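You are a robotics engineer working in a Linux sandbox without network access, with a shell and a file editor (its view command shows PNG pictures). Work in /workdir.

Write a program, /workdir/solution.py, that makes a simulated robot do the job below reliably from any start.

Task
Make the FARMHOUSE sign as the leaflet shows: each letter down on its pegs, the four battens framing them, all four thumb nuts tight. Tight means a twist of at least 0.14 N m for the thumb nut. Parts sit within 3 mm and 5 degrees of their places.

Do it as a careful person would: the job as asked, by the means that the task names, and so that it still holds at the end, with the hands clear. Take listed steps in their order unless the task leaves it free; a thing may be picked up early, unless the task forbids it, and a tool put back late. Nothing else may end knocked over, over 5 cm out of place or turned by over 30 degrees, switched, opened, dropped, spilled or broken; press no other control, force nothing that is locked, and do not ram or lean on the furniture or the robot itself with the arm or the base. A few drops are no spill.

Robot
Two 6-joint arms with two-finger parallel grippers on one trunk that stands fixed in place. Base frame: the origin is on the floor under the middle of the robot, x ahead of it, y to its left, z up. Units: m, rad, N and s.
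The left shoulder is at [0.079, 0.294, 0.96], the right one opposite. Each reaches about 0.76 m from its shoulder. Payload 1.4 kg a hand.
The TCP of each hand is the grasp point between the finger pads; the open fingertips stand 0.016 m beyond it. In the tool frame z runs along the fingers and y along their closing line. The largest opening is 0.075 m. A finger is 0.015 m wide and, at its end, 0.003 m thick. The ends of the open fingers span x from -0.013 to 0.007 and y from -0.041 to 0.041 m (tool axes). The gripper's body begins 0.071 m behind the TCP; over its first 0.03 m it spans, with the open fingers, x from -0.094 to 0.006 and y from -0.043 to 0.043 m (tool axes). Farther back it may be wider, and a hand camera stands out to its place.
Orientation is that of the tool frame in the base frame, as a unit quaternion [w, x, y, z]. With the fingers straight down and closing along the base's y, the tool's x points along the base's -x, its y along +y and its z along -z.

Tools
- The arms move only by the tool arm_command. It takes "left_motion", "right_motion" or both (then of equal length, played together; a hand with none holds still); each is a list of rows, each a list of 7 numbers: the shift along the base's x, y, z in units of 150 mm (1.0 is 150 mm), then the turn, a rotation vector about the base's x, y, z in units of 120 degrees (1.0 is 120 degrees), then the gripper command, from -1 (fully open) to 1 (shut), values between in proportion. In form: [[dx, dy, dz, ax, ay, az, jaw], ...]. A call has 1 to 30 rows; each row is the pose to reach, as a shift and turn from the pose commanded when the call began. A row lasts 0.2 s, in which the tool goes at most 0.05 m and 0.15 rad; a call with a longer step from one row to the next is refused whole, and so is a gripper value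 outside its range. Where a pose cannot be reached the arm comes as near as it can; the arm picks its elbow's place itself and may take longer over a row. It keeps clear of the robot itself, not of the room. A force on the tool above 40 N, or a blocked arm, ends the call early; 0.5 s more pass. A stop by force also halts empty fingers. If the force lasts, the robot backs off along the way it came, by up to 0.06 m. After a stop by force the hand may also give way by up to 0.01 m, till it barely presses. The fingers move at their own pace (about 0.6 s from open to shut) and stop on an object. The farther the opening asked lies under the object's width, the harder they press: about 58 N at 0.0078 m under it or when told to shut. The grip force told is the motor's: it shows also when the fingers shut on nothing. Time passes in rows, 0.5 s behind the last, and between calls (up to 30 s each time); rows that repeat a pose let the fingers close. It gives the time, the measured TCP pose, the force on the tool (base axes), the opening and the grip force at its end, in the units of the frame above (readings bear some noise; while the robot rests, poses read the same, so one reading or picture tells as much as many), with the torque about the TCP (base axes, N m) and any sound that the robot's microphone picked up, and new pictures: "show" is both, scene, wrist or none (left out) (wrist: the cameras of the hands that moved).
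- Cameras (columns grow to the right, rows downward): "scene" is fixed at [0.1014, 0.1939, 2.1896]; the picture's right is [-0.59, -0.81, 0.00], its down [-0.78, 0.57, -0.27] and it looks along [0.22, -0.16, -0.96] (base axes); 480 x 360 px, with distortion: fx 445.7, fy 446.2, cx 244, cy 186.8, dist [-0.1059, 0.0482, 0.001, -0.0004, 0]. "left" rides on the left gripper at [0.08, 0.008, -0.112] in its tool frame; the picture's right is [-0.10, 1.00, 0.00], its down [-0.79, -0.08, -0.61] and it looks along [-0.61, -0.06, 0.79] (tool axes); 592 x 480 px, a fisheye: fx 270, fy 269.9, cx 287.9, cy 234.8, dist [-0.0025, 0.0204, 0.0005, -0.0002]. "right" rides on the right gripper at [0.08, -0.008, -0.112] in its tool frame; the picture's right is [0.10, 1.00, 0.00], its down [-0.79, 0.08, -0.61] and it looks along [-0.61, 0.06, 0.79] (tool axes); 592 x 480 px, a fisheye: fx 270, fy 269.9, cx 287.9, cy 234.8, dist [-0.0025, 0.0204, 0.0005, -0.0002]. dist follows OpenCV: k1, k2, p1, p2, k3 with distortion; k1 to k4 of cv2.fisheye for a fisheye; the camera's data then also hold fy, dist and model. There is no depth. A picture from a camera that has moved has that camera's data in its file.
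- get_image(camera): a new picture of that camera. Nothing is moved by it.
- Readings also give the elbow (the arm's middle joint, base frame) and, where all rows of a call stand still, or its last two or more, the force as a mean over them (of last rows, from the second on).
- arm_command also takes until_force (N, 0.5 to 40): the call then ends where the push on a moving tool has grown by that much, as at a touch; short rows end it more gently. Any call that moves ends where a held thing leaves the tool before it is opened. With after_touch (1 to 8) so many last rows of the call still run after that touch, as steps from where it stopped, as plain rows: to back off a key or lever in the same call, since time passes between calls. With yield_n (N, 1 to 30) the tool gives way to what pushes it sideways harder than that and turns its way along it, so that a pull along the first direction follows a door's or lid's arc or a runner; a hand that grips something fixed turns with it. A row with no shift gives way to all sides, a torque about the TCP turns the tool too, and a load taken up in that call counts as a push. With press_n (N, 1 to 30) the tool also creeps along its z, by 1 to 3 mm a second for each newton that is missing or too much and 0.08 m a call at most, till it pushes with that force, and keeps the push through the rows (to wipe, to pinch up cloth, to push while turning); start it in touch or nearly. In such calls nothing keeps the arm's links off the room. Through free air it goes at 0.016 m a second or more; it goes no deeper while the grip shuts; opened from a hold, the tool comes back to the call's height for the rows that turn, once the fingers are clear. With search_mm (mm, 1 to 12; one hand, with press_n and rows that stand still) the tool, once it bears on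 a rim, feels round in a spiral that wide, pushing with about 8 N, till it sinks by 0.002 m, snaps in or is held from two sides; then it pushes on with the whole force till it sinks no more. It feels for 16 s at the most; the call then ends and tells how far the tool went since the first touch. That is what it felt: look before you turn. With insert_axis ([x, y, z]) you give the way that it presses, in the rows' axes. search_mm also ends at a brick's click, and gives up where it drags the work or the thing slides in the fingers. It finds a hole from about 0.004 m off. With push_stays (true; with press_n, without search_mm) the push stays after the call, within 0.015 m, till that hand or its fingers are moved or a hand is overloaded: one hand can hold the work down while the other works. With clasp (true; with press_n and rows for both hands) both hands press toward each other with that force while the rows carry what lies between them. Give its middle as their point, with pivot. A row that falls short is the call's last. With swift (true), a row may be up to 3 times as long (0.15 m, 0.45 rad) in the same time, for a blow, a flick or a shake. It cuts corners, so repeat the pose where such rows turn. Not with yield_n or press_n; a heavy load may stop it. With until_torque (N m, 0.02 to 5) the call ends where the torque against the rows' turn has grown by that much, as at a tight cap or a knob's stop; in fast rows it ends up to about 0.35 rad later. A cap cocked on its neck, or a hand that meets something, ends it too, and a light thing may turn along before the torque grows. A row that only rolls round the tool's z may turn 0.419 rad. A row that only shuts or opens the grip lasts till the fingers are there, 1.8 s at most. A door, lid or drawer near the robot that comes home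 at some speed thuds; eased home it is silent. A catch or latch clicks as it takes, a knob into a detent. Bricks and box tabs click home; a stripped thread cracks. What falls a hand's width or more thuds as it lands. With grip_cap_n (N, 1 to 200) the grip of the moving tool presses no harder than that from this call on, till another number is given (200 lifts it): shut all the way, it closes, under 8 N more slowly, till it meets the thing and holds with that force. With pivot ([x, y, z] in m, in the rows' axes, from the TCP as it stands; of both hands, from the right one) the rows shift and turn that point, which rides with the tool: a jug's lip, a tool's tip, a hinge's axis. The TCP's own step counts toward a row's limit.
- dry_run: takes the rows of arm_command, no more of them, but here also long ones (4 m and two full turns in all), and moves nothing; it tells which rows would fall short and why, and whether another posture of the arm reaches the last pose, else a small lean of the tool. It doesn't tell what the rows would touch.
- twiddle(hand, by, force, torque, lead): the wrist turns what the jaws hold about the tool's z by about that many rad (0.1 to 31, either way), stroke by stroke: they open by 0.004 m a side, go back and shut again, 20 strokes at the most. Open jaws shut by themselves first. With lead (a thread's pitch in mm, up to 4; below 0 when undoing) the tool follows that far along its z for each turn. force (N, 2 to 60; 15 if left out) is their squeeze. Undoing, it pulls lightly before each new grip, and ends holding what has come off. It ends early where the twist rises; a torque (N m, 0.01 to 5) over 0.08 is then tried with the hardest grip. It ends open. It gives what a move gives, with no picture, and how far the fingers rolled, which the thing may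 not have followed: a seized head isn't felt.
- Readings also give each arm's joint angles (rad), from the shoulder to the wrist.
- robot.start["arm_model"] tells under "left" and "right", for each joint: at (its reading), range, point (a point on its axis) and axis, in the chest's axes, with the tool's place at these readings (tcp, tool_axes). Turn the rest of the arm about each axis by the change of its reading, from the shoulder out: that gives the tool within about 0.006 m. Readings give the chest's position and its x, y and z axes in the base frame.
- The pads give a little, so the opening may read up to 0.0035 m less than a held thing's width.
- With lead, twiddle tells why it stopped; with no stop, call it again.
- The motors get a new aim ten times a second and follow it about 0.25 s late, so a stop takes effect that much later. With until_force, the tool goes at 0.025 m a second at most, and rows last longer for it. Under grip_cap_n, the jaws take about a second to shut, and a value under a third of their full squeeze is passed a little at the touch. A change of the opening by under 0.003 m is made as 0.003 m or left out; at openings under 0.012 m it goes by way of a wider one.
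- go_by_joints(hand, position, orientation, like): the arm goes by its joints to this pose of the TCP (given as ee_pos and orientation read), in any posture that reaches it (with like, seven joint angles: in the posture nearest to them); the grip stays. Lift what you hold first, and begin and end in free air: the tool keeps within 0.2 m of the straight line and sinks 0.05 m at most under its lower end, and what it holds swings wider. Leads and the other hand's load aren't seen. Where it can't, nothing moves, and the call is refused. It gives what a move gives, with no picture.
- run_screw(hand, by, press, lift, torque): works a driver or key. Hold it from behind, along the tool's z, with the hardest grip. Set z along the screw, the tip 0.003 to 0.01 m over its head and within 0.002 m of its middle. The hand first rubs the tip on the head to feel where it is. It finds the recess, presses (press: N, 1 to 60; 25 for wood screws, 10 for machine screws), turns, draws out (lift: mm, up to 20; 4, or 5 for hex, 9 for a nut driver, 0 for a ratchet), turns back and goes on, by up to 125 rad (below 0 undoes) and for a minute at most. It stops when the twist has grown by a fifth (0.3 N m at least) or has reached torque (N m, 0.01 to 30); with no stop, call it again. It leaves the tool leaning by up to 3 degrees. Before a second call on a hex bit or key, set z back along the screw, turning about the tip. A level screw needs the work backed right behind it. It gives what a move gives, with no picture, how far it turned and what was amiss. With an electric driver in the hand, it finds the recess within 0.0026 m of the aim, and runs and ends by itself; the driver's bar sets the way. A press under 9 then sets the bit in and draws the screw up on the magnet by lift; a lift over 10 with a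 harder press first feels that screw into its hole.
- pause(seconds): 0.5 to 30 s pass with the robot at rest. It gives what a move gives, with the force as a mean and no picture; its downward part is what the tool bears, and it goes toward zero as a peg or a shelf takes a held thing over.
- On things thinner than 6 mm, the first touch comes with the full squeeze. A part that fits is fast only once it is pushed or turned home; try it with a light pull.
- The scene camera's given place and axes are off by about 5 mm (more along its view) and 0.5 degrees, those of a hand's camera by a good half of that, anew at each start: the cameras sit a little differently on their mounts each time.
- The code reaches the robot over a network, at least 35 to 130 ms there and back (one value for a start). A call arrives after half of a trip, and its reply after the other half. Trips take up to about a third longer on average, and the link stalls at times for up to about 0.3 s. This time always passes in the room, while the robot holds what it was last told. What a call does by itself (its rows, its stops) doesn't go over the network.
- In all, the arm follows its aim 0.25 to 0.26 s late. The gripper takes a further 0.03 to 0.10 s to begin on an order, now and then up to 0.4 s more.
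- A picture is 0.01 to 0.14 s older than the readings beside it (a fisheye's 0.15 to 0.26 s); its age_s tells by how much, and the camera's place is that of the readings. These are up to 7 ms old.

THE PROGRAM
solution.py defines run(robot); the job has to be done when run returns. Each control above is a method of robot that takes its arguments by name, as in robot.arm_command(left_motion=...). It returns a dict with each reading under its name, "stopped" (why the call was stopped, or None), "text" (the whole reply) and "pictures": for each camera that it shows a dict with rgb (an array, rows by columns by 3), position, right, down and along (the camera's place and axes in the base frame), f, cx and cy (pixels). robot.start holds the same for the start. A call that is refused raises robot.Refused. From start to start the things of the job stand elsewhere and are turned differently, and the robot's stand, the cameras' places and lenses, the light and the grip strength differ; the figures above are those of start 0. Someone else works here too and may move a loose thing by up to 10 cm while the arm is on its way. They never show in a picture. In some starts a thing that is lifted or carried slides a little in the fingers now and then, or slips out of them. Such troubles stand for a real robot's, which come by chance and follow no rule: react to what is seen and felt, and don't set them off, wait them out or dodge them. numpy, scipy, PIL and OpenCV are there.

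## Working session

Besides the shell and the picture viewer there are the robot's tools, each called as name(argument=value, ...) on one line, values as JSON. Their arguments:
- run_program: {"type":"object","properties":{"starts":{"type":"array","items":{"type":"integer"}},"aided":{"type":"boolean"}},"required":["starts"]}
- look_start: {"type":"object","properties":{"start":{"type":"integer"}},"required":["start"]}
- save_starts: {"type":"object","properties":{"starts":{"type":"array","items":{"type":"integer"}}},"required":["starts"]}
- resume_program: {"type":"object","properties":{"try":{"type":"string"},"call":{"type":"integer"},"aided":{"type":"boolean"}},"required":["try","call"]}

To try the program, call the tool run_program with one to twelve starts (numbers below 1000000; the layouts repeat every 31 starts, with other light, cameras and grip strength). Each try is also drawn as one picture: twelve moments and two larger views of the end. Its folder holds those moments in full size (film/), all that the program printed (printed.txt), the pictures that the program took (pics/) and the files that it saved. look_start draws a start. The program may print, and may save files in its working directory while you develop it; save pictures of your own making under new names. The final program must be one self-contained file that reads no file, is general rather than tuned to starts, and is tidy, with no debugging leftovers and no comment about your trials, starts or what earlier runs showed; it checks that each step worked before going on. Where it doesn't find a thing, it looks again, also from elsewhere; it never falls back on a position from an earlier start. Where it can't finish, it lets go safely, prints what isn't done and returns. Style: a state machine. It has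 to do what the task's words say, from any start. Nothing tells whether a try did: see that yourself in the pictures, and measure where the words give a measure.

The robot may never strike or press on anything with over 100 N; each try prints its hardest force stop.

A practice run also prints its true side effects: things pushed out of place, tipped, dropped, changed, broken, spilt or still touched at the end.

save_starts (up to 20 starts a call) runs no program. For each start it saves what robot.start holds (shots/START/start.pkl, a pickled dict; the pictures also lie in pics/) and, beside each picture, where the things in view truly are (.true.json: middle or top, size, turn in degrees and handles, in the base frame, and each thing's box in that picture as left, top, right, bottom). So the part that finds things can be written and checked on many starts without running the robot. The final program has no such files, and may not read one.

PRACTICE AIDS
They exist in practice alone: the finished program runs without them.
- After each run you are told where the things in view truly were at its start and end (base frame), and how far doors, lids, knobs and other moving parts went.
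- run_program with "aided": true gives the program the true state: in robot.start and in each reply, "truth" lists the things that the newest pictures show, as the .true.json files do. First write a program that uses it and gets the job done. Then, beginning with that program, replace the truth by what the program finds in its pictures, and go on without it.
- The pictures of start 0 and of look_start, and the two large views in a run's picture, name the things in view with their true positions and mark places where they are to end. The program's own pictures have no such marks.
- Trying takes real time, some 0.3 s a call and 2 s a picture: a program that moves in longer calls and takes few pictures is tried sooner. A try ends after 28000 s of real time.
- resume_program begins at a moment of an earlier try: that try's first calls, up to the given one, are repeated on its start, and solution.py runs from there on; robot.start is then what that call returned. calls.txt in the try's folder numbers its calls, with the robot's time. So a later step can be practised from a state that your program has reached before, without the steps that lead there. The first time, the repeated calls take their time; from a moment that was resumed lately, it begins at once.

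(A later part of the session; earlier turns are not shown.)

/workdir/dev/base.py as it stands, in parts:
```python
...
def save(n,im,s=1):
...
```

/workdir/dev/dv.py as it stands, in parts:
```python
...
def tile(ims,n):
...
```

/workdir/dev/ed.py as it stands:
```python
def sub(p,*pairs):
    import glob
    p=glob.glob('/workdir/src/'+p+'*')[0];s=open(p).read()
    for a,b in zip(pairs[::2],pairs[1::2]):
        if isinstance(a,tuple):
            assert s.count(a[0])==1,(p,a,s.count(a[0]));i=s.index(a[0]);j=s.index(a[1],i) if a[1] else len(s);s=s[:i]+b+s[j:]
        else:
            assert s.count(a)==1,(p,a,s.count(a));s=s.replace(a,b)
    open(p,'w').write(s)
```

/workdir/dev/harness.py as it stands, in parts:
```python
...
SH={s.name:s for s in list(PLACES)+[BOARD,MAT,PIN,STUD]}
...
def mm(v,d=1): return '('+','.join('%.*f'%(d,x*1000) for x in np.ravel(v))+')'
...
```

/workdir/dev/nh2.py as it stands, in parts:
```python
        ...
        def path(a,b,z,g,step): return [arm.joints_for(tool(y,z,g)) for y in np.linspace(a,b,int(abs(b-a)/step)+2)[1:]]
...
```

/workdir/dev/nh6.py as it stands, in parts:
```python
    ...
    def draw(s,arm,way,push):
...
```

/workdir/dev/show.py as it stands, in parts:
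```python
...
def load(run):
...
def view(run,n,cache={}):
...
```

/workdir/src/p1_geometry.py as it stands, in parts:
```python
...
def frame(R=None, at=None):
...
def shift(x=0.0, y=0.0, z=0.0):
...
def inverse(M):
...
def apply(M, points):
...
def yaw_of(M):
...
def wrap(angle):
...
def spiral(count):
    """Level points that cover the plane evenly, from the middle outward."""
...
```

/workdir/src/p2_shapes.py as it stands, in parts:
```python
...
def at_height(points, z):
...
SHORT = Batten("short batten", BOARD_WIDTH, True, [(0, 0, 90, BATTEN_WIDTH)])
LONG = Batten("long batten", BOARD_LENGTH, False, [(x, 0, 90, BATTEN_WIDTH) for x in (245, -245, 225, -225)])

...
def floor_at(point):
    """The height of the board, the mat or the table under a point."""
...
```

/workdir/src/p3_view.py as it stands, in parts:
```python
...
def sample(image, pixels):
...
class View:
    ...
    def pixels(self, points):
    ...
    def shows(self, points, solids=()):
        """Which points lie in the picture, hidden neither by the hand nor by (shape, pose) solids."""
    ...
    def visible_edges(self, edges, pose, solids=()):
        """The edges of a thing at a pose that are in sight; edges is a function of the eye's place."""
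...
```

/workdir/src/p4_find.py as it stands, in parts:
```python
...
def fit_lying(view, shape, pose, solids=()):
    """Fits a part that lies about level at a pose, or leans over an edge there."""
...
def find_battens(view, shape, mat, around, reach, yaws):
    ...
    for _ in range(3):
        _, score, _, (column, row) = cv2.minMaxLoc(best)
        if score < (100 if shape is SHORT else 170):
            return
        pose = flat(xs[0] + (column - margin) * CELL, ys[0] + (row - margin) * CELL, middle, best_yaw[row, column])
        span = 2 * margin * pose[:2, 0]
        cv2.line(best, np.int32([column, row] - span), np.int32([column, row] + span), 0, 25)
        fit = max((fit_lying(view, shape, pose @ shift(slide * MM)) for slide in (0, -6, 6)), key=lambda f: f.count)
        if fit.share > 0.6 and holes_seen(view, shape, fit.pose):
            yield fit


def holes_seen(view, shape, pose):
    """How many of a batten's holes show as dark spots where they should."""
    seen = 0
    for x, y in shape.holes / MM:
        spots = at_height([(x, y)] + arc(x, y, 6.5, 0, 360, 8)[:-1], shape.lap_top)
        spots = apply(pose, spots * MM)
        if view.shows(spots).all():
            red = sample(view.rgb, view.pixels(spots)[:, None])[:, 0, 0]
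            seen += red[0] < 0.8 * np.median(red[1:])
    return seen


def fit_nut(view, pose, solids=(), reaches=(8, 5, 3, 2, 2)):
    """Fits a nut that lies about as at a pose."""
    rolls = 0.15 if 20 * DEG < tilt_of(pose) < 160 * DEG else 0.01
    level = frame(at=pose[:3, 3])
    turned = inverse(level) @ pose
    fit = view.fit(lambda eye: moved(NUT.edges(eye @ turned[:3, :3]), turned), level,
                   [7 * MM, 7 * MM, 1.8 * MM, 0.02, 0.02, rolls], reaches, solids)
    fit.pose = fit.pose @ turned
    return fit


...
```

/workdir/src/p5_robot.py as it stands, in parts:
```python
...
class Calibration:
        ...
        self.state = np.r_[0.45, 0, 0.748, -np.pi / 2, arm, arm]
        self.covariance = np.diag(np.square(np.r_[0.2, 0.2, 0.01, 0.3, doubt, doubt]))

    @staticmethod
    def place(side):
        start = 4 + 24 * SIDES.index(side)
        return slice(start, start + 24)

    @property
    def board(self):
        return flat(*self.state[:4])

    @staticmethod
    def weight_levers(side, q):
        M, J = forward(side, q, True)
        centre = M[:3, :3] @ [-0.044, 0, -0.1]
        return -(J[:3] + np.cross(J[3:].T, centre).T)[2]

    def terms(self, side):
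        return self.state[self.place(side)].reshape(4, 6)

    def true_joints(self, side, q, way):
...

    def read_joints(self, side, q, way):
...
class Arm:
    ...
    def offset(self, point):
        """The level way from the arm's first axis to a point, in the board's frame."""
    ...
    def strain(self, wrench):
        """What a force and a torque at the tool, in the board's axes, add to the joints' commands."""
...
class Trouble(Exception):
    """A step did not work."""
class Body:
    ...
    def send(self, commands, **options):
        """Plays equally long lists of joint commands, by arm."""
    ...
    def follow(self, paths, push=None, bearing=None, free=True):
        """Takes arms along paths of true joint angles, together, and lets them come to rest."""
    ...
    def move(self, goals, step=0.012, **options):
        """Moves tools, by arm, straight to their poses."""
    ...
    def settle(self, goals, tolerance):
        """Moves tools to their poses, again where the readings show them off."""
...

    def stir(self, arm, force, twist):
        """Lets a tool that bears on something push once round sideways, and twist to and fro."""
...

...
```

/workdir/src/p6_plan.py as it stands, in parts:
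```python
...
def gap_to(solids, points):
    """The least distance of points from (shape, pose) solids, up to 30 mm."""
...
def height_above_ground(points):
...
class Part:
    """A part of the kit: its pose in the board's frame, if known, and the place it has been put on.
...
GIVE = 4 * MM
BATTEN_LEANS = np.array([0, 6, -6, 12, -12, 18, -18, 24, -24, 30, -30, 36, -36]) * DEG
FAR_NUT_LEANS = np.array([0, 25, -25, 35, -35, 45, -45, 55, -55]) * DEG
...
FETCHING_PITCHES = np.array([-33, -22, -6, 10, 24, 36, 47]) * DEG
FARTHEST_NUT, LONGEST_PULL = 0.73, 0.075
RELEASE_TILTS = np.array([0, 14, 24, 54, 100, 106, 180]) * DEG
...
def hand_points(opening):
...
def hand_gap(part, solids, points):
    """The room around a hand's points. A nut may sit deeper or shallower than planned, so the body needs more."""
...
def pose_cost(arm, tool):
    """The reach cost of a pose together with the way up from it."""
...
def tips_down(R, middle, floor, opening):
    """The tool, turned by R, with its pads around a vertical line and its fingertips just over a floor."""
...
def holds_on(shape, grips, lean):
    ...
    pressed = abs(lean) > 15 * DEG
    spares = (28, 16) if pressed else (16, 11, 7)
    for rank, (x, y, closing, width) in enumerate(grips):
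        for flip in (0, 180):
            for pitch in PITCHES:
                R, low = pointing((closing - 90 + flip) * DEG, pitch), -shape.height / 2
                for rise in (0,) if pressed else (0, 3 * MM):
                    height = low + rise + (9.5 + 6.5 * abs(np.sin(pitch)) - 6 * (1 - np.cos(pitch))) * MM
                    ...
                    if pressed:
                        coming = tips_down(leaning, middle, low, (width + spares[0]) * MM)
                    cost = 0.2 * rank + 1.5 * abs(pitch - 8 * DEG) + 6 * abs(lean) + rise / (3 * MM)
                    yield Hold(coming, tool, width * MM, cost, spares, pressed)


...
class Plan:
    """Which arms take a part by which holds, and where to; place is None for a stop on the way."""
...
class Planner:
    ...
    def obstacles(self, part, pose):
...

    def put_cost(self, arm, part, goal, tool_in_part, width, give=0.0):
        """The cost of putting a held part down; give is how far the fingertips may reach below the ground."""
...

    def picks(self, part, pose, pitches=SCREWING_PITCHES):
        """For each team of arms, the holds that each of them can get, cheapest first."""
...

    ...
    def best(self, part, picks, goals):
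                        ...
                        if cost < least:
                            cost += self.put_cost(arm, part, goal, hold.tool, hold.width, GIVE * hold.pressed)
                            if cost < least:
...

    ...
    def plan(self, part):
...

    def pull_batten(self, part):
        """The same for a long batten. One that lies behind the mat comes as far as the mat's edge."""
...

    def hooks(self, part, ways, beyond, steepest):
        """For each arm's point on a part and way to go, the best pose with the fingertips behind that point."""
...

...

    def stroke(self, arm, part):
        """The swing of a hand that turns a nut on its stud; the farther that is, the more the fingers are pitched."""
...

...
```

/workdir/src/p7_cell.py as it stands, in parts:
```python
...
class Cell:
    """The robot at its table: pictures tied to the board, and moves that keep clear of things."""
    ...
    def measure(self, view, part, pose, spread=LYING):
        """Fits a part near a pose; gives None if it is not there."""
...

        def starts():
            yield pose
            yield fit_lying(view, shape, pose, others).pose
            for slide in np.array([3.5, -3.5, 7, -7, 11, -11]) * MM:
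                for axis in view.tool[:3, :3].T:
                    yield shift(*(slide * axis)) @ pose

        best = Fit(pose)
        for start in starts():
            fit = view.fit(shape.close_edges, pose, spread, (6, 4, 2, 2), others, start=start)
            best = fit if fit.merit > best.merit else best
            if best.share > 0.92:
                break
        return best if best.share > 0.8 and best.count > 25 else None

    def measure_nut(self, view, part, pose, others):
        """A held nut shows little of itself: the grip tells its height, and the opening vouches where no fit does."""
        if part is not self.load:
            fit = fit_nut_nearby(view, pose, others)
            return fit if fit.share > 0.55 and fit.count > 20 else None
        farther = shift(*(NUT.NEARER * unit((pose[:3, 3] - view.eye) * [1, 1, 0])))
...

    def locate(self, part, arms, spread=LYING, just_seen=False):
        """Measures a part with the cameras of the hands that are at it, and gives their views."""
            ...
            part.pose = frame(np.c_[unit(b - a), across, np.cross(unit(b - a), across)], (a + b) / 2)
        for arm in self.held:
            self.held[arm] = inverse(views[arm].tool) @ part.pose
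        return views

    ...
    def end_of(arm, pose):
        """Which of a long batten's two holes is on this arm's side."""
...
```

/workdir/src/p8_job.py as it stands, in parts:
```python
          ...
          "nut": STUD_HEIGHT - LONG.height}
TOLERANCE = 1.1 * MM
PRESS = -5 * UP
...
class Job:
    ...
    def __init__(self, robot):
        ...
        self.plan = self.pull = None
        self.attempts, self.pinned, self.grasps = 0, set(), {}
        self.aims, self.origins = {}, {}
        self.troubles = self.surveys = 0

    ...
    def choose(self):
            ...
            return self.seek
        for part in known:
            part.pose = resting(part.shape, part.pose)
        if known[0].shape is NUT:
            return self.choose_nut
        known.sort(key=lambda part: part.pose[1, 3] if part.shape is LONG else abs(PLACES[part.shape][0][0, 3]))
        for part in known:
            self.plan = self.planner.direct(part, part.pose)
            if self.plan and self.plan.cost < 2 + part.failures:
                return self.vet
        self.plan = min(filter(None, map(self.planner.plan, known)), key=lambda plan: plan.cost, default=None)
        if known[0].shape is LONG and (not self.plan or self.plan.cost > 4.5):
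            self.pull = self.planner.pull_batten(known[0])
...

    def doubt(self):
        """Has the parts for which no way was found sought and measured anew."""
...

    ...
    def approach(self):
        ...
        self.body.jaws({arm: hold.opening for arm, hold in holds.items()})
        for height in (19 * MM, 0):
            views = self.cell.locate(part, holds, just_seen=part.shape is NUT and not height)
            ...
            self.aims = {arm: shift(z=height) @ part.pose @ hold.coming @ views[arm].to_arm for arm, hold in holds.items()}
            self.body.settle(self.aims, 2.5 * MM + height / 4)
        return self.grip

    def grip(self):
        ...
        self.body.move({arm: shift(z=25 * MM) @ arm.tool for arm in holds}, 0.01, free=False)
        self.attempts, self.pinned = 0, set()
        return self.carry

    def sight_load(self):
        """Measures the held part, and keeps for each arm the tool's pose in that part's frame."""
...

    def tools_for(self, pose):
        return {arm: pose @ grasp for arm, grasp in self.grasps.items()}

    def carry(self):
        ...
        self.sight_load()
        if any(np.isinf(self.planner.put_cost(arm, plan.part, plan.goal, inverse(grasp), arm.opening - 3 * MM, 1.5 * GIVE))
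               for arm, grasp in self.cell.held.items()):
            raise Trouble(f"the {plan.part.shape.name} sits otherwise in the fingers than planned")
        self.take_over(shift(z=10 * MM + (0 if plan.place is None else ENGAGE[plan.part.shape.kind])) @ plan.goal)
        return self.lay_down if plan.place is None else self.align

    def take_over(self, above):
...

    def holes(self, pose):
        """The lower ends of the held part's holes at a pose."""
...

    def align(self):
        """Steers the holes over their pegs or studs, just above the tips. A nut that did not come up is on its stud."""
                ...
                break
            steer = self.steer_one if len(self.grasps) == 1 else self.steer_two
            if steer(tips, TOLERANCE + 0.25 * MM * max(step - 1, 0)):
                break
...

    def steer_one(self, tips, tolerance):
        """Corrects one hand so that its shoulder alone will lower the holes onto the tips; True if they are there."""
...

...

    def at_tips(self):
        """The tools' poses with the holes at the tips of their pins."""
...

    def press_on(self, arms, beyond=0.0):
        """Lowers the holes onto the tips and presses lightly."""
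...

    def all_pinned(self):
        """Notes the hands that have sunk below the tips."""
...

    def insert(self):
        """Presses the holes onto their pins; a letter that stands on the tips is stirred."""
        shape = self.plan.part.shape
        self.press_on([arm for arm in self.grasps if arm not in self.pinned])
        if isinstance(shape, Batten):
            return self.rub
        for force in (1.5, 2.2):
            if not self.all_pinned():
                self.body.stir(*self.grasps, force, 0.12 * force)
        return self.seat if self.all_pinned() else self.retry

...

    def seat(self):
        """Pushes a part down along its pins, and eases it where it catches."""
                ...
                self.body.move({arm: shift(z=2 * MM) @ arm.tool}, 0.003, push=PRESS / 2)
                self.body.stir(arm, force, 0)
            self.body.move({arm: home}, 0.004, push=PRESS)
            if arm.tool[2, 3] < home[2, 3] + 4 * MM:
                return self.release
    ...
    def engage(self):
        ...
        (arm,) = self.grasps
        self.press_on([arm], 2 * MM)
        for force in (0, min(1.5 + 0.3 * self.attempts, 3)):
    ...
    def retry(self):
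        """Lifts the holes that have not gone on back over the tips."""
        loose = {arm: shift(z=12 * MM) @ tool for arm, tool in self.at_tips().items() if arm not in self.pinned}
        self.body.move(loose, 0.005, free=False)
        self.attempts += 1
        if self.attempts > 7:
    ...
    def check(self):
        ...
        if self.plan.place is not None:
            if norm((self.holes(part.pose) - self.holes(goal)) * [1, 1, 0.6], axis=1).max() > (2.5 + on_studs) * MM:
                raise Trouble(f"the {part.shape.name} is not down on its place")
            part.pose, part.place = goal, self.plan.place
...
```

```bash
cd /workdir/dev; cat > x26.py <<'E'
from ed import sub
sub('p2','for x in (245, -245, 225, -225)]','for x in (245, -245, 225, -225, 262, -262)]')
sub('p5',('    def stir(self','    def stroke(self'),'''    def stir(self, arms, force, twist=0.0):
        """Lets tools that bear on something push once round sideways, and twist to and fro."""
        wrenches = [np.r_[force * np.cos(angle), force * np.sin(angle), 0, 0, 0, twist * np.sin(2 * angle + force)]
                    for angle in np.arange(0, 391, 30) * DEG] + [np.zeros(6)]
        self.send({arm: [arm.command + arm.strain(wrench) for wrench in wrenches] for arm in arms})

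''')
sub('p6','30, -30, 36, -36]','30, -30, 33, -33]',
'''    spares = (28, 16) if pressed else (16, 11, 7)
''','''    spares = (28, 16) if pressed else (16, 11, 7)
    rises = np.array((0,) if pressed else (0, 3, 7) if isinstance(shape, Batten) else (0, 3)) * MM
''',
'for rise in (0,) if pressed else (0, 3 * MM):','for rise in rises:',
'''                        coming = tips_down(leaning, middle, low, (width + spares[0]) * MM)
                    cost = 0.2 * rank + 1.5 * abs(pitch - 8 * DEG) + 6 * abs(lean) + rise / (3 * MM)
''','''                        coming = tips_down(leaning, middle - (0, 6 * MM * np.sin(lean), 0), low, (width + spares[0]) * MM)
                    cost = 0.2 * rank + 1.5 * abs(pitch - 8 * DEG) + rise / (3 * MM)
                    cost += 6 * abs(lean) + 30 * max(abs(lean) - 30 * DEG, 0)
''',
('    def put_cost(self','    def picks(self'),'''    def put_cost(self, arm, part, goal, hold):
        """The cost of putting a held part down."""
        tool = shift(z=GIVE * (part.shape is NUT and goal[2, 3] > LONG.height)) @ goal @ hold.tool
        if apply(tool, BODY_POINTS)[:, 2].min() < MAT_Z + 6 * MM:
            return np.inf
        cost = pose_cost(arm, tool)
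        return cost if np.isinf(cost) else cost + self.crowding(part, goal, tool, hold.width, GIVE * hold.pressed)

    def crowding(self, part, goal, tool, width, give):
        """How cramped a hand is that puts a part down; give is how far the fingertips may reach below the ground."""
        points = apply(tool, hand_points(width + 5 * MM))
        gap = hand_gap(part, self.obstacles(part, goal), points)
        if gap < 0.5 * MM or height_above_ground(points + UP * give) < 0.5 * MM:
            return np.inf
        return max(4 - gap / MM, 0) ** 2 / 6

''',
'self.put_cost(arm, part, goal, hold.tool, hold.width, GIVE * hold.pressed)','self.put_cost(arm, part, goal, hold)',
('    def pull_batten(self','    def hooks(self'),'''    def pull_flat(self, part):
        """The same for a letter or a batten; it comes only so near that the fingers still fit in front of it."""
        shape, pose = part.shape, part.pose
        if shape is LONG:
            tops = {arm: apply(pose, (0.22 * arm.outward * np.sign(pose[0, 0]), 0, LONG.height / 2)) for arm in self.arms}
        else:
            tops = {min(self.arms, key=lambda arm: norm(arm.offset(pose[:3, 3]))): pose[:3, 3] + UP * shape.height / 2}
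        solids = self.obstacles(part, pose) + [(MAT, MAT_PLACE)] * int(floor_at(pose[:3, 3]) < MAT_Z)
        rim, way, step = apply(pose, shape.rim) + UP * MM, np.zeros(3), np.array([0, -4 * MM, 0])
        needed = min(gap_to(solids, rim) - 1 * MM, 19 * MM)
        while norm(way) < LONGEST_PULL and gap_to(solids, rim + way + step) > needed:
            way += step
        if norm(way) < 10 * MM or all(norm(arm.offset(top)) < FAR for arm, top in tops.items()):
            return None
        behind = rim - next(iter(tops.values()))
        beyond = behind[np.abs(behind[:, 0]) < 8 * MM, 1].max() + 10 * MM
        return self.hooks(part, {arm: (top, way) for arm, top in tops.items()}, beyond, 24 * DEG)

''',
'FARTHEST_NUT, LONGEST_PULL = 0.73, 0.075','FAR, FARTHEST_NUT, LONGEST_PULL = 0.55, 0.73, 0.075')
sub('p7',('        def starts():','    def measure_nut('),'''        def starts():
            yield pose
            yield fit_lying(view, shape, pose, others).pose
            for slide in np.array([3.5, -3.5, 7, -7, 11, -11]) * MM:
                for axis in view.tool[:3, :3].T:
                    yield shift(*(slide * axis)) @ pose
            for count in range(6, 40 if best.share < 0.8 and part is not self.load else 0):
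                yield fit_lying(view, shape, shift(*(4 * MM * spiral(count))) @ pose, others).pose

        best = Fit(pose)
        for start in starts():
            fit = view.fit(shape.close_edges, pose, spread, (6, 4, 2, 2), others, start=start)
            best = fit if fit.merit > best.merit else best
            if best.share > 0.92:
                break
        if isinstance(shape, Batten) and best.share > 0.5:
            best = slide_batten(view, shape, best, spread, others)
        return best if best.share > 0.8 and best.count > 25 else None

''',
'''        for arm in self.held:
            self.held[arm] = inverse(views[arm].tool) @ part.pose
''','''        for arm in self.held.keys() & views.keys():
            self.held[arm] = inverse(views[arm].tool) @ part.pose
''')
sub('p4','''def fit_nut(view, pose, solids''','''def slide_batten(view, shape, fit, spread, solids):
    """The best fit along a batten's length: its long edges agree anywhere, only its ends and holes tell."""
    if fit.share > 0.92 and holes_seen(view, shape, fit.pose):
        return fit
    fits = [view.fit(shape.close_edges, fit.pose @ shift(slide * MM), spread, (6, 4, 2, 2), solids)
            for slide in range(-42, 43, 6)]
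    return max([fit] + fits, key=lambda fit: fit.count * (2 * fit.share - 1) + 20 * holes_seen(view, shape, fit.pose))


def fit_nut(view, pose, solids''')
sub('p8',
('        if known[0].shape is LONG and (not self.plan','    def doubt('),'''        for part in known:
            self.pull = (not self.plan or self.plan.cost > 7 - part.failures) and self.planner.pull_flat(part)
            if self.pull:
                self.plan = Plan(part, {}, part.pose, None, 0)
                return self.drag
        return self.vet if self.plan else self.doubt

''',
'''            self.body.settle(self.aims, 2.5 * MM + height / 4)
''','''            if not height and any(norm((aim - arm.tool)[:2, 3]) > 3 * MM for arm, aim in self.aims.items()):
                self.body.move({arm: shift(z=CLOSE) @ aim for arm, aim in self.aims.items()}, 0.004)
            self.body.settle(self.aims, 2.5 * MM + height / 4)
''',
'for height in (19 * MM, 0):','for height in (CLOSE, 0):',
'TOLERANCE = 1.1 * MM','CLOSE, TOLERANCE = 19 * MM, 1.1 * MM',
'''        self.attempts, self.pinned = 0, set()
        return self.carry
''','''        self.attempts, self.pinned, self.grasps = 0, set(), {}
        return self.carry
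''',
('    def sight_load(self','    def tools_for('),'''    @property
    def loose(self):
        """The arms that hold a part which is not on its pins at their end."""
        return [arm for arm in self.cell.held if arm not in self.pinned]

    def sight_load(self):
        """Measures the held part, and keeps for each arm the tool's pose in that part's frame."""
        cell = self.cell
        views = cell.locate(cell.load, self.loose, IN_HAND)
        self.grasps |= {arm: inverse(cell.held[arm]) @ view.to_arm for arm, view in views.items()}

''',
('        if any(np.isinf(self.planner.put_cost(','        self.take_over('),'''        for arm, grasp in self.cell.held.items():
            tool = shift(z=GIVE * (plan.part.shape is NUT)) @ plan.goal @ inverse(grasp)
            if np.isinf(self.planner.crowding(plan.part, plan.goal, tool, arm.opening - 3 * MM, 1.5 * GIVE)):
                raise Trouble(f"the {plan.part.shape.name} sits otherwise in the fingers than planned")
''',
('    def holes(self, pose)','    def align('),'''    def holes(self, pose, arm):
        """The lower ends of the held part's holes at a pose; of a long batten, the one at this arm's end."""
        shape = self.plan.part.shape
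        if shape is LONG:
            return apply(pose, at_height([shape.holes[self.cell.end_of(arm, pose)]], 0))
        return apply(pose, at_height(shape.holes, -shape.height / 2))

''',
'''            steer = self.steer_one if len(self.grasps) == 1 else self.steer_two
            if steer(tips,''','''            if self.steer(tips,''',
('    def steer_one(self','    def at_tips('),'''    def steer(self, tips, tolerance):
        """Corrects the hands so that the shoulders alone will lower the holes onto the tips; True if they are there."""
        pose, rates, misses, slopes, coarse = self.plan.part.pose, {}, {}, {}, False
        for arm in self.loose:
            holes = self.holes(pose, arm)
            rates[arm] = arm.rates(holes.mean(0))
            slopes[arm] = rates[arm][:3, 1] / rates[arm][2, 1]
            errors = self.holes(tips, arm) - holes
            height = -errors[:, 2].mean()
            misses[arm] = (errors + slopes[arm] * height)[:, :2]
            coarse |= not 1.5 * MM < height < 7 * MM or np.ptp(errors[:, 2]) > 2.5 * MM
        if self.plan.part.shape is LONG:
            along = np.mean([miss[0, 0] for miss in misses.values()]) * (not self.pinned)
            misses = {arm: np.array([[along, miss[0, 1]]]) for arm, miss in misses.items()}
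        worst = max(norm(miss, axis=1).max() for miss in misses.values())
        if coarse or worst > 5 * MM:
            self.body.move({arm: self.hover(arm, shift(*(slope * 4 * MM)) @ tips) for arm, slope in slopes.items()},
                           0.003, free=len(self.grasps) == 1)
        elif worst > tolerance:
            paths = {}
            for arm, own in rates.items():
                wanted = np.r_[misses[arm].mean(0), wrap(yaw_of(tips) - yaw_of(pose))]
                wrist = np.r_[own[:2] - np.outer(slopes[arm][:2], own[2]), own[5:]][:, 3:]
                paths[arm] = [arm.joints + np.r_[0, 0, 0, np.linalg.solve(wrist, 0.8 * wanted)]]
            self.body.follow(paths, free=len(self.grasps) == 1)
        else:
            return True
        return False

    def hover(self, arm, pose):
        """The tool's pose for the held part at a pose; a batten with one end on its stud only swings about that."""
        if not self.pinned:
            return pose @ self.grasps[arm]
        way = self.holes(pose, arm)[0] - self.holes(self.plan.part.pose, arm)[0]
        return shift(0, *way[1:]) @ arm.tool

''',
('    def press_on(self','    def all_pinned('),'''    def press_on(self, beyond=0.0):
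        """Lowers the holes onto the tips and presses lightly."""
        over, paths = self.at_tips(), {}
        for arm in self.loose:
            drop = min(over[arm][2, 3] - arm.tool[2, 3], -0.5 * MM) - beyond
            rate = arm.rates(self.holes(self.plan.part.pose, arm).mean(0))[2, 1]
            paths[arm] = list(np.linspace(arm.joints, arm.joints + np.eye(6)[1] * drop / rate, 4)[1:])
        self.body.follow(paths, push=PRESS)

''',
('    def insert(self','    def seat('),'''    def insert(self):
        """Presses the holes onto their pins; a part that stands on the tips is stirred."""
        alone = len(self.grasps) == 1
        self.press_on()
        for force in (1.5, 2.2) if self.plan.part.shape.kind == "letter" else (2.2,):
            if not self.all_pinned():
                self.body.stir(self.loose, force, 0.12 * force * alone)
        return self.retry if not self.all_pinned() else self.seat if alone else self.interlock

''',
'self.body.stir(arm, force, 0)\n            self.body.move({arm: home}','self.body.stir([arm], force)\n            self.body.move({arm: home}',
'if arm.tool[2, 3] < home[2, 3] + 4 * MM:','if arm.tool[2, 3] < home[2, 3] + ENGAGE[self.plan.part.shape.kind] / 3.5:',
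'self.press_on([arm], 2 * MM)','self.press_on(2 * MM)',
'self.body.stir(arm, force, 0)','self.body.stir([arm], force)',
'''        loose = {arm: shift(z=12 * MM) @ tool for arm, tool in self.at_tips().items() if arm not in self.pinned}
        self.body.move(loose, 0.005, free=False)
''','''        over = self.at_tips()
        self.body.move({arm: shift(z=12 * MM) @ over[arm] for arm in self.loose}, 0.005, free=False)
''',
'''            if norm((self.holes(part.pose) - self.holes(goal)) * [1, 1, 0.6], axis=1).max() > (2.5 + on_studs) * MM:
''','''            misses = np.vstack([self.holes(part.pose, arm) - self.holes(goal, arm) for arm in self.plan.holds])
            if norm(misses * [1, 1, 0.6], axis=1).max() > (2.5 + on_studs) * MM:
''')
E
python3 x26.py && python3 lint.py; cat lint.py | head -20
```

```text
unused []
unknown attrs set()
long []
import ast,glob,builtins,symtable,re,collections
src=''.join(open(f).read()+'\n' for f in sorted(glob.glob('/workdir/src/p[0-9]*.py')))
top=symtable.symtable(src,'x','exec');G={s.get_name() for s in top.get_symbols() if s.is_assigned() or s.is_imported() or s.is_namespace()}
def walk(t):
    for s in t.get_symbols():
        if s.is_referenced() and s.is_global() and s.get_name() not in G and not hasattr(builtins,s.get_name()): print('undefined',s.get_name(),'in',t.get_name())
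    for c in t.get_children(): walk(c)
walk(top)
T=ast.parse(src);loads=collections.Counter();stores=set()
for n in ast.walk(T):
    if isinstance(n,ast.Name) and isinstance(n.ctx,ast.Load): loads[n.id]+=1
    if isinstance(n,ast.Attribute):
        if isinstance(n.ctx,ast.Load): loads[n.attr]+=1
        else: stores.add(n.attr)
    if isinstance(n,ast.FunctionDef): stores.add(n.name)
print('unused',sorted(x for x in G|stores if not loads[x] and not x.startswith('__')))
cls={a.attr for a in ast.walk(T) if isinstance(a,ast.Attribute) and isinstance(a.value,ast.Name) and a.value.id in('self','arm','part','cell','plan','view','hold','fit','shape','NUT')}
cv={t.id for c in ast.walk(T) if isinstance(c,ast.ClassDef) for a in c.body if isinstance(a,ast.Assign) for t in ast.walk(a.targets[0]) if isinstance(t,ast.Name)}
print('unknown attrs',cls-stores-cv)
print('long',[(i+1,len(l)) for i,l in enumerate(src.split('\n')) if len(l)>130])
```

```bash
cd /workdir/dev; cat > x27.py <<'E'
from ed import sub
sub('p8','def press_on(self, beyond=0.0):','def press_on(self, arms, beyond=0.0):',
'''        for arm in self.loose:
            drop =''','''        for arm in arms:
            drop =''','self.press_on()','self.press_on(self.loose)','self.press_on(2 * MM)','self.press_on([arm], 2 * MM)')
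E
python3 x27.py; cat > mb1.py <<'E'
from show import *
from multiprocessing import Pool
class Tb:
    def __init__(s,so): s.so=so
    def solids(s,but=None): return s.so
def one(run):
    d,L,C=load(run);out=[]
    for n,e in L.items():
        for name,p0,p in e['fits']:
            sh=SH[name]
            if not isinstance(sh,Batten): continue
            v,_=view(run,n);part=Part(sh)
            so=[(SH[a],b) for a,b in e['solids']];own=[i for i,(a,b) in enumerate(so) if a is sh]
            if own: so.pop(min(own,key=lambda i:norm(so[i][1][:3,3]-p0[:3,3])))
            c=Cell.__new__(Cell);c.table=Tb(so);held=e['state'] in('carry','align','lay_down');c.load=part if held else None
            spread=IN_HAND if held else ON_STUDS if e['state']=='check' else LYING
            t=time.time();f=c.measure(v,part,p0,spread);t=time.time()-t
            end=lambda P:apply(P,at_height(sh.holes,0))[norm(apply(p0,at_height(sh.holes,0))-v.eye,axis=1).argmin()]
            diff=np.inf if (f is None)!=(p is None) else 0 if f is None else norm(end(f.pose)-end(p))
            out.append((run,n,e['state'],name,diff,f is None,t,f and '%.2f/%d h%d'%(f.share,f.count,holes_seen(v,sh,f.pose)),f and mm((end(f.pose)-end(p0))@p0[:3,:3],0),p is not None and mm((end(p)-end(p0))@p0[:3,:3],0),f and f.pose))
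    return out
if __name__=='__main__':
    runs=[os.path.basename(d) for r in sys.argv[1:] for d in sorted(glob.glob('/workdir/runs/%s*'%r))]
    R=sum(Pool(6).map(one,runs),[]);pickle.dump(R,open('/tmp/mb1.pkl','wb'))
    print(len(R),'mean t %.2f max %.1f'%(np.mean([r[6] for r in R]),max(r[6] for r in R)))
    for r in R:
        if r[4]>.0015 or r[5]: print(*r[:4],'%.1fs'%r[6],*r[7:10])
E
nproc; time python3 mb1.py 031
```

```text
2
545 mean t 0.34 max 3.7
031_start16 136 align long batten 0.6s 0.97/61 h0 (-4,-0,-5) (0,-0,-3)
031_start16 139 align long batten 0.6s 0.96/47 h1 (-6,0,1) (0,-0,1)
031_start16 148 check long batten 0.6s 0.95/129 h1 (-5,0,-0) (0,0,-0)
031_start16 149 check long batten 0.6s 0.99/136 h0 (6,0,-0) (-0,0,-0)
031_start16 160 approach long batten 1.5s 0.90/141 h1 (-4,5,4) (-2,5,1)
031_start16 191 check long batten 0.6s 1.00/108 h1 (6,-1,-0) (0,-1,-0)
031_start16 192 check long batten 0.7s 0.95/138 h0 (6,-1,1) (-0,-1,0)
031_start32 152 align long batten 0.8s None None (0,0,-0)
031_start32 155 align long batten 0.6s 0.86/61 h0 (-5,-0,1) (-0,0,0)
031_start32 158 align long batten 0.2s 0.90/64 h0 (-5,-0,1) (0,0,-0)
031_start32 161 align long batten 0.5s 0.84/42 h1 (17,0,1) (0,-0,0)
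031_start32 164 align long batten 1.3s 0.86/59 h0 (-12,-1,-3) (-0,-0,-1)
031_start32 179 check long batten 0.7s 0.99/108 h0 (-11,0,-1) (-0,0,-0)
031_start32 190 approach long batten 1.6s 0.91/125 h1 (12,3,-2) (0,3,3)
031_start32 191 approach long batten 1.5s 0.96/189 h1 (11,6,-0) (-2,6,-2)
031_start32 274 check long batten 0.6s 1.00/106 h1 (13,-0,-0) (0,-0,-0)
031_start32 275 check long batten 0.7s 1.00/113 h1 (-6,-1,-1) (0,-1,-0)
031_start39 86 approach short batten 3.7s None None False
031_start39 120 approach short batten 2.8s 0.98/187 h1 (2,-22,-7) False
031_start39 163 approach short batten 1.4s 0.92/176 h1 (2,-11,-8) False
031_start39 173 approach short batten 1.3s 0.98/175 h1 (2,-11,-7) False
031_start39 183 approach short batten 1.3s 0.98/174 h1 (3,-11,-7) False
031_start39 193 approach short batten 1.2s 0.97/171 h1 (3,-10,-7) False
031_start65 171 align long batten 0.5s 0.88/65 h0 (-6,0,1) (0,0,1)
031_start65 174 align long batten 0.6s 0.85/60 h0 (-6,0,0) False
031_start65 245 check long batten 0.7s 1.00/114 h1 (6,0,-0) (0,0,-0)
031_start65 246 check long batten 0.7s 0.97/122 h0 (5,-0,-1) (-0,-0,-1)
031_start67 262 check long batten 0.7s 0.93/129 h1 (-4,0,0) (0,0,-0)
031_start67 263 check long batten 0.7s 0.98/135 h0 (5,1,-0) (-0,1,-0)
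031_start67 315 check long batten 0.7s 0.94/130 h0 (6,-0,1) (-0,-0,0)
031_start71 210 check long batten 0.6s 0.95/122 h1 (-5,1,0) (0,1,-0)
031_start71 211 check long batten 0.7s 1.00/114 h0 (-10,1,-2) (-0,1,-0)
031_start71 275 drag long batten 1.0s 0.99/196 h0 (-56,14,-13) (-14,10,-7)
031_start74 165 align long batten 0.6s 0.90/75 h0 (-14,-0,-5) (0,-0,-2)
031_start74 175 check long batten 0.7s 0.94/117 h0 (-6,1,-0) (0,1,-0)
031_start74 176 check long batten 0.6s 0.96/129 h0 (6,1,-0) (-0,1,-0)
031_start74 187 approach long batten 0.9s 0.99/167 h1 (-4,9,-5) False
031_start74 234 check long batten 0.7s 0.96/128 h0 (-5,-0,-0) (0,-0,-0)
031_start75 159 check long batten 0.7s 0.91/125 h0 (-17,1,-0) (0,1,-0)
031_start75 160 check long batten 0.6s 0.87/132 h1 (18,1,0) (-0,1,0)
031_start75 172 approach long batten 1.3s 0.98/145 h1 (-11,-5,0) (1,-5,-1)
031_start75 174 approach long batten 1.3s 0.91/126 h1 (-5,1,-2) (1,-1,2)
031_start75 183 carry long batten 1.1s 0.92/81 h1 (-1,-0,-10) False
031_start75 210 drag long batten 0.7s 0.98/197 h0 (5,6,-2) (-1,6,-3)
031_start75 211 drag long batten 1.2s 0.93/108 h1 (8,-2,3) (-12,-4,11)
031_start75 233 approach long batten 1.0s 0.99/176 h1 (1,14,-9) (8,14,-7)
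031_start75 250 approach long batten 1.2s 0.80/150 h1 (-36,5,12) (-8,5,10)
031_start75 267 approach long batten 1.3s 0.88/149 h1 (-20,5,13) (-8,5,12)
031_start79 158 approach long batten 1.2s 1.00/154 h1 (-8,7,-3) (-1,7,-1)
031_start79 187 check long batten 0.6s 0.96/129 h1 (-5,1,-0) (0,1,-0)
031_start79 188 check long batten 0.5s 0.99/114 h0 (-11,1,-1) (-0,1,-0)
031_start79 254 check long batten 0.4s 0.97/109 h1 (12,-0,-0) (0,-0,-0)
031_start79 255 check long batten 0.4s 1.00/112 h1 (-6,-1,1) (-0,-1,0)
031_start82 174 check long batten 0.5s 0.89/119 h1 (-5,1,-0) (0,1,-1)
031_start82 175 check long batten 0.6s 0.98/133 h0 (5,1,-0) (-0,1,-0)
031_start82 186 approach long batten 1.2s 0.96/157 h1 (-5,7,-5) (3,7,-5)
031_start82 187 approach long batten 1.1s 0.94/147 h1 (-6,5,1) False
031_start82 232 check long batten 0.2s 0.98/126 h0 (11,-1,-1) (0,-0,-0)
031_start82 233 check long batten 0.2s 0.95/130 h0 (6,-1,-0) (-0,-1,0)
031_start85 163 approach long batten 3.5s 0.84/114 h1 (35,-3,6) False
031_start85 218 carry long batten 1.0s 0.95/105 h1 (-2,-0,-12) False
031_start85 291 approach long batten 2.1s 0.85/128 h1 (25,-1,-8) False
031_start85 311 approach long batten 1.3s 0.83/91 h0 (6,-9,10) False
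031_start89 153 align long batten 0.4s 0.84/80 h0 (-6,0,-1) (0,-0,-1)
031_start89 168 check long batten 0.6s 0.93/119 h1 (-5,0,0) (0,0,-0)
031_start89 169 check long batten 0.6s 0.99/136 h0 (5,0,-1) (-0,0,-1)
031_start89 217 check long batten 0.4s 0.99/113 h0 (12,-1,-1) (0,-1,-1)
031_start89 218 check long batten 0.4s 0.96/133 h0 (5,-1,-0) (0,-1,-0)
real	0m41.697s
user	1m19.817s
sys	0m0.685s
```

```bash
cd /workdir/dev; cat > mb2.py <<'E'
from show import *
R=pickle.load(open('/tmp/mb1.pkl','rb'));want=[a.split(':') for a in sys.argv[1:]];ims=[]
for s,n in want:
    r=[r for r in R if r[0].endswith('start'+s) and r[1]==int(n)][0];v,e=view(r[0],r[1]);sh=SH[r[3]];it=[]
    for P,c in((e['fits'][0][2],(255,0,0)),(r[10],(0,255,0))):
        if P is not None:
            ed=v.visible_edges(sh.close_edges,P);ed=ed[np.abs(ed[:,3])<.5] if c[0] else ed;it.append((apply(P,ed[:,:3]),c))
    im=draw(v,it,2,(apply(v.tool,np.array((0.01,0,0.045))),(520,440)),.7);cv2.putText(im,s+':'+n,(5,20),0,.7,(255,255,0),2);ims.append(im)
save('o',tile(ims,4))
E
python3 mb2.py 32:190 32:191 75:250 75:267 71:275 85:163 85:291 85:311 75:172 75:211 79:158 82:186
```

```text
(no output)
```

View /workdir/v/o.png

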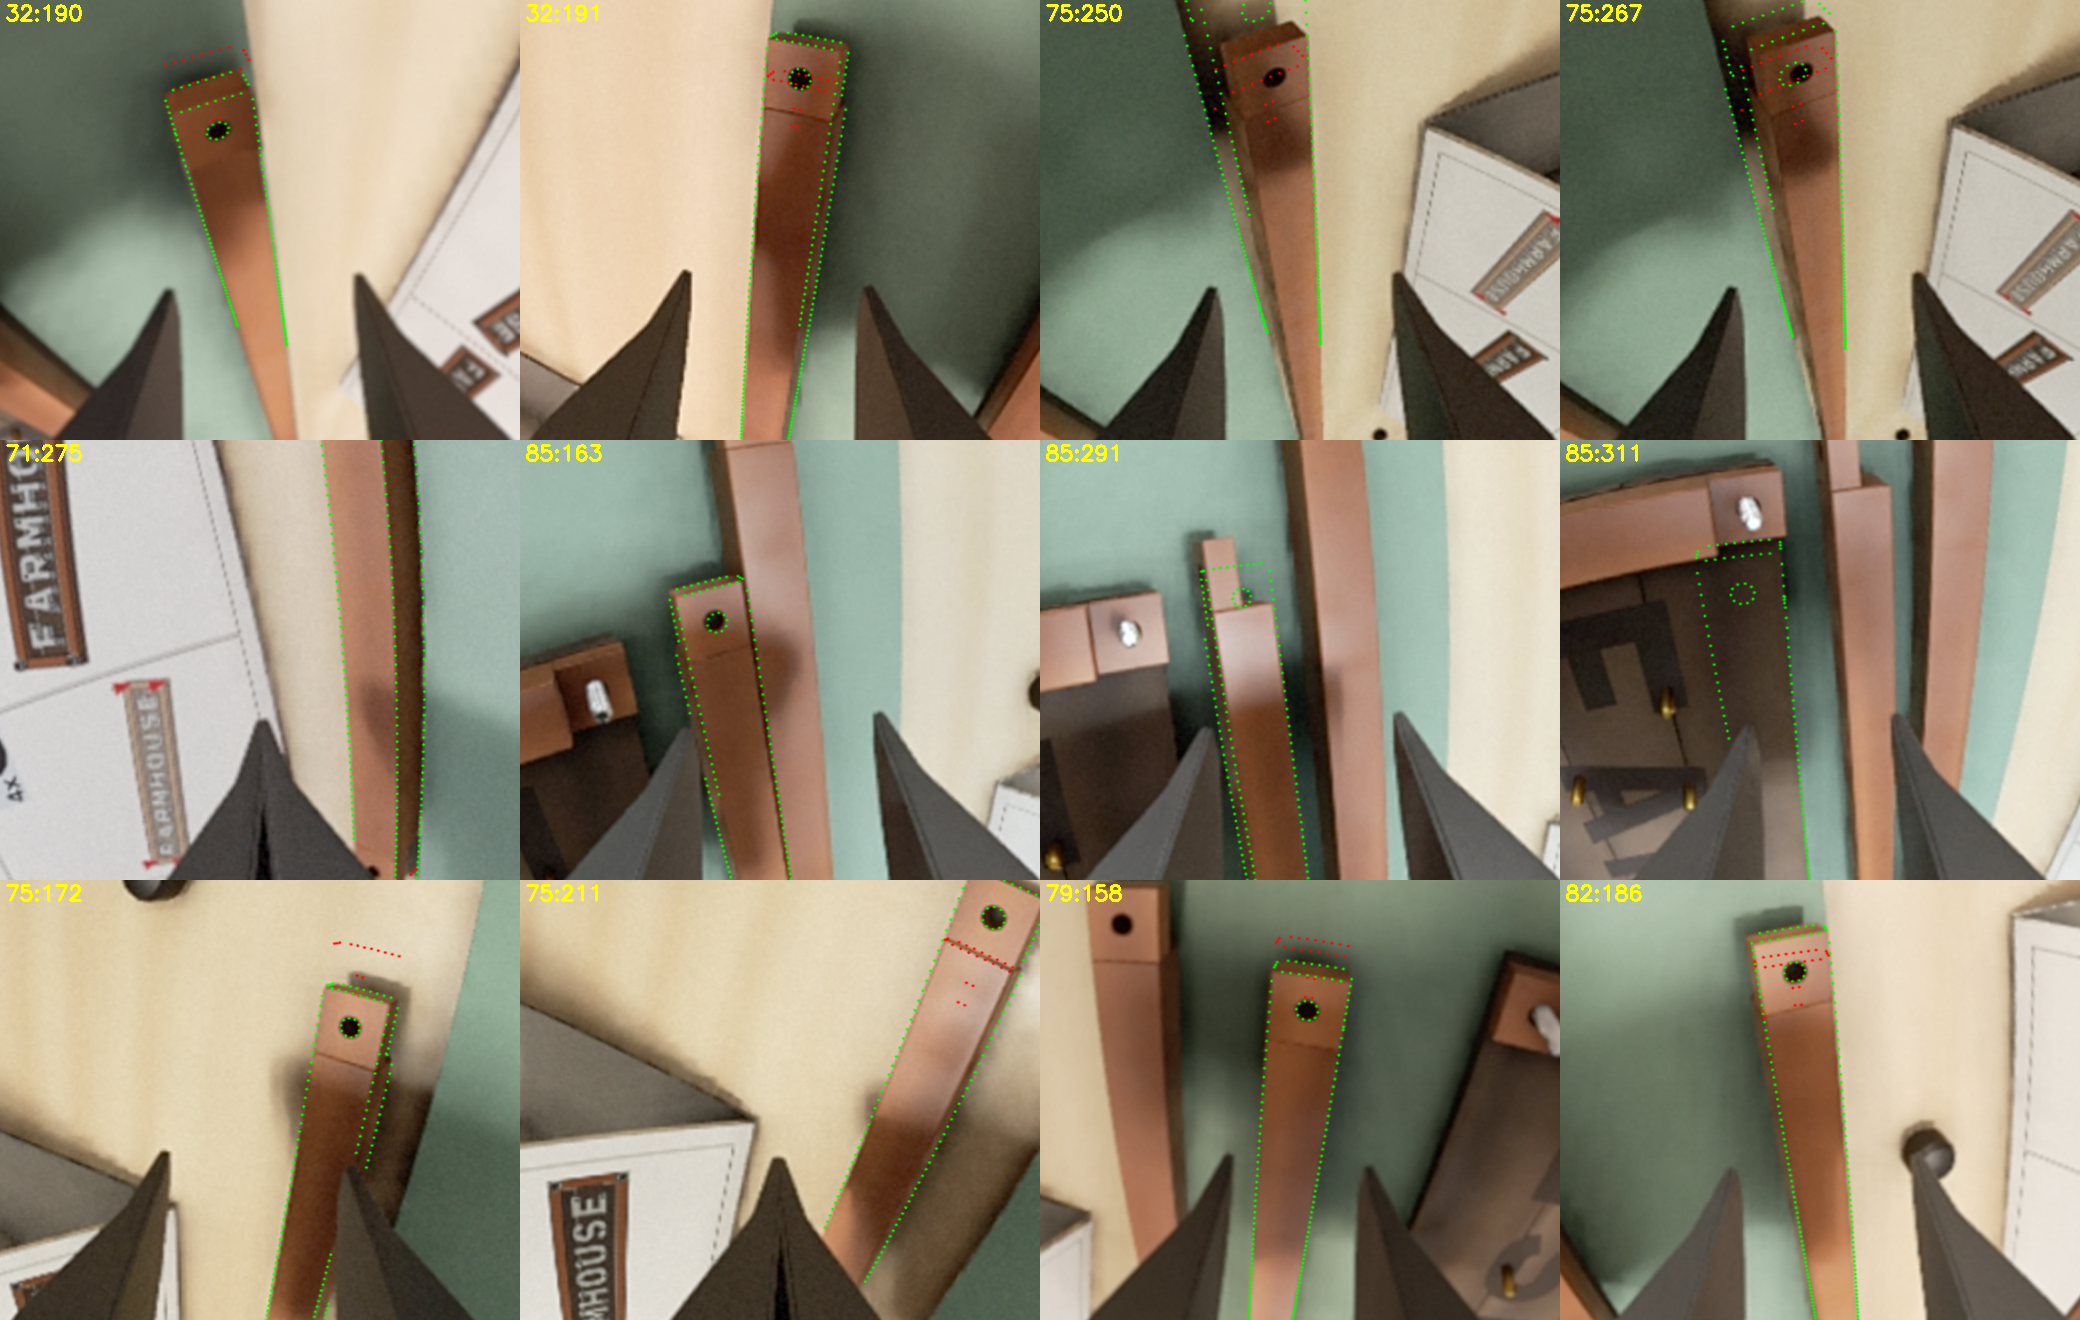

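```bash
cd /workdir/dev; cat > x28.py <<'E'
from ed import sub
sub('p4','fit.share > 0.6 and holes_seen(view, shape, fit.pose):','fit.share > 0.6 and hole_shade(view, shape, fit.pose) > 0.15:',
('def holes_seen(','def fit_nut(view'),'''def hole_shade(view, shape, pose):
    """By what share a batten is darker where a hole should be than around it."""
    shade = 0.0
    for x, y in shape.holes / MM:
        spots = at_height([(x, y)] + arc(x, y, 6.5, 0, 360, 8)[:-1], shape.lap_top)
        spots = apply(pose, spots * MM)
        if view.shows(spots).all():
            red = np.maximum(sample(view.rgb, view.pixels(spots)[:, None])[:, 0, 0], 1)
            shade = max(shade, 1 - red[0] / np.percentile(red[1:], 30))
    return shade


def slide_batten(view, shape, fit, spread, solids):
    """The best fit along a batten's length: its long edges agree anywhere, only its ends and holes tell."""
    def holed(fit):
        return hole_shade(view, shape, fit.pose) > 0.35

    if fit.share > 0.92 and holed(fit):
        return fit
    fits = [view.fit(shape.close_edges, fit.pose @ shift(slide * MM), spread, (6, 4, 2, 2), solids)
            for slide in range(-42, 43, 6)]
    return max(filter(holed, [fit] + fits), key=lambda fit: fit.share, default=fit)


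''')
sub('p7','isinstance(shape, Batten) and best.share > 0.5:','isinstance(shape, Batten) and best.share > 0.5 and (spread is LYING or best.share <= 0.8):')
E
python3 x28.py; sed -i "s/'%.2f\/%d h%d'%(f.share,f.count,holes_seen(/'%.2f\/%d h%.2f'%(f.share,f.count,hole_shade(/" mb1.py; python3 mb1.py 031 030; python3 - <<'E'
import pickle,numpy as np
R=pickle.load(open('/tmp/mb1.pkl','rb'))
h=np.array([float(r[7].split('h')[1]) for r in R if r[2]=='approach' and r[7]]);print(np.round(np.percentile(h,[1,3,5,10,25,50]),2),len(h))
print([(r[0][-7:],r[1],r[3][0],r[7]) for r in R if r[2]=='approach' and r[7] and float(r[7].split('h')[1])<.4])
E
```

```text
1911 mean t 0.22 max 4.7
031_start16 160 approach long batten 1.2s 0.90/141 h0.95 (-4,5,4) (-2,5,1)
031_start32 190 approach long batten 1.1s 0.91/125 h0.95 (12,3,-2) (0,3,3)
031_start32 191 approach long batten 1.4s 0.96/189 h0.97 (11,6,-0) (-2,6,-2)
031_start39 86 approach short batten 3.3s None None False
031_start39 120 approach short batten 2.2s 0.98/187 h0.85 (2,-22,-7) False
031_start39 163 approach short batten 1.1s 0.92/176 h0.84 (2,-11,-8) False
031_start39 173 approach short batten 1.0s 0.98/175 h0.81 (2,-11,-7) False
031_start39 183 approach short batten 1.2s 0.98/174 h0.82 (3,-11,-7) False
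031_start39 193 approach short batten 1.3s 0.97/171 h0.82 (3,-10,-7) False
031_start65 174 align long batten 0.0s None None False
031_start74 187 approach long batten 0.8s 0.99/167 h0.96 (-4,9,-5) False
031_start75 172 approach long batten 1.5s 0.98/145 h0.94 (-11,-5,0) (1,-5,-1)
031_start75 174 approach long batten 1.4s 0.91/126 h0.93 (-5,1,-2) (1,-1,2)
031_start75 183 carry long batten 1.2s 0.92/81 h0.87 (-1,-0,-10) False
031_start75 211 drag long batten 1.3s 0.93/108 h0.89 (8,-2,3) (-12,-4,11)
031_start75 233 approach long batten 1.5s 0.99/176 h0.99 (1,14,-9) (8,14,-7)
031_start75 267 approach long batten 1.5s 0.88/149 h0.84 (-20,5,13) (-8,5,12)
031_start79 158 approach long batten 1.1s 1.00/154 h0.96 (-8,7,-3) (-1,7,-1)
031_start82 186 approach long batten 1.3s 0.96/157 h0.92 (-5,7,-5) (3,7,-5)
031_start82 187 approach long batten 1.2s 0.94/147 h0.96 (-6,5,1) False
031_start82 203 approach long batten 1.5s 0.87/139 h0.89 (8,-2,6) (4,-2,6)
031_start85 163 approach long batten 4.0s 0.84/114 h0.92 (35,-3,6) False
031_start85 218 carry long batten 1.3s 0.95/105 h0.96 (-2,-0,-12) False
031_start85 291 approach long batten 4.6s 0.85/128 h0.23 (25,-1,-8) False
031_start85 311 approach long batten 4.4s None None False
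030_start65 527 approach long batten 1.7s 0.98/163 h0.92 (12,6,-3) (5,7,-3)
030_start65 605 approach long batten 1.7s 0.85/145 h0.89 (-13,6,-2) (-14,3,4)
030_start67 482 approach long batten 1.8s 0.95/193 h0.89 (-5,5,-2) (2,5,-2)
030_start71 486 approach long batten 1.6s 0.98/175 h0.95 (-2,6,-1) (2,6,-2)
030_start74 466 approach long batten 1.6s 1.00/146 h0.91 (-6,4,0) (1,4,1)
030_start74 649 approach long batten 4.6s 0.90/123 h0.96 (1,17,-2) False
030_start75 432 approach long batten 1.6s 0.93/129 h0.91 (5,-6,0) (-0,-6,-1)
030_start75 433 approach long batten 1.7s 0.91/165 h0.98 (4,7,-3) (-2,6,-2)
030_start75 437 approach long batten 4.7s None None False
030_start75 496 approach long batten 1.4s 0.95/123 h0.95 (-7,-5,-2) (-2,-4,-5)
030_start82 596 approach long batten 2.2s 0.97/199 h0.96 (-0,21,-4) False
030_start82 612 approach long batten 1.7s 1.00/153 h0.93 (15,-4,-0) (-1,-4,0)
030_start82 613 approach long batten 1.5s 0.97/186 h0.84 (15,2,3) (13,2,-0)
030_start85 554 approach long batten 2.9s 1.00/206 h0.97 (-7,22,1) False
030_start85 673 align long batten 0.5s None None False
030_start88 698 carry long batten 0.4s None None False
030_start88 722 approach long batten 1.2s None None False
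030_start88 1086 approach long batten 0.5s 0.92/144 h0.91 (-26,4,3) (-3,4,1)
030_start88 1087 approach long batten 1.0s 1.00/114 h0.94 (-22,-2,1) False
[0.57 0.74 0.81 0.83 0.9  0.95] 380
[('start75', 250, 'l', '0.87/139 h0.10'), ('start85', 291, 'l', '0.85/128 h0.23'), ('start88', 721, 'l', '0.91/129 h0.00')]
```

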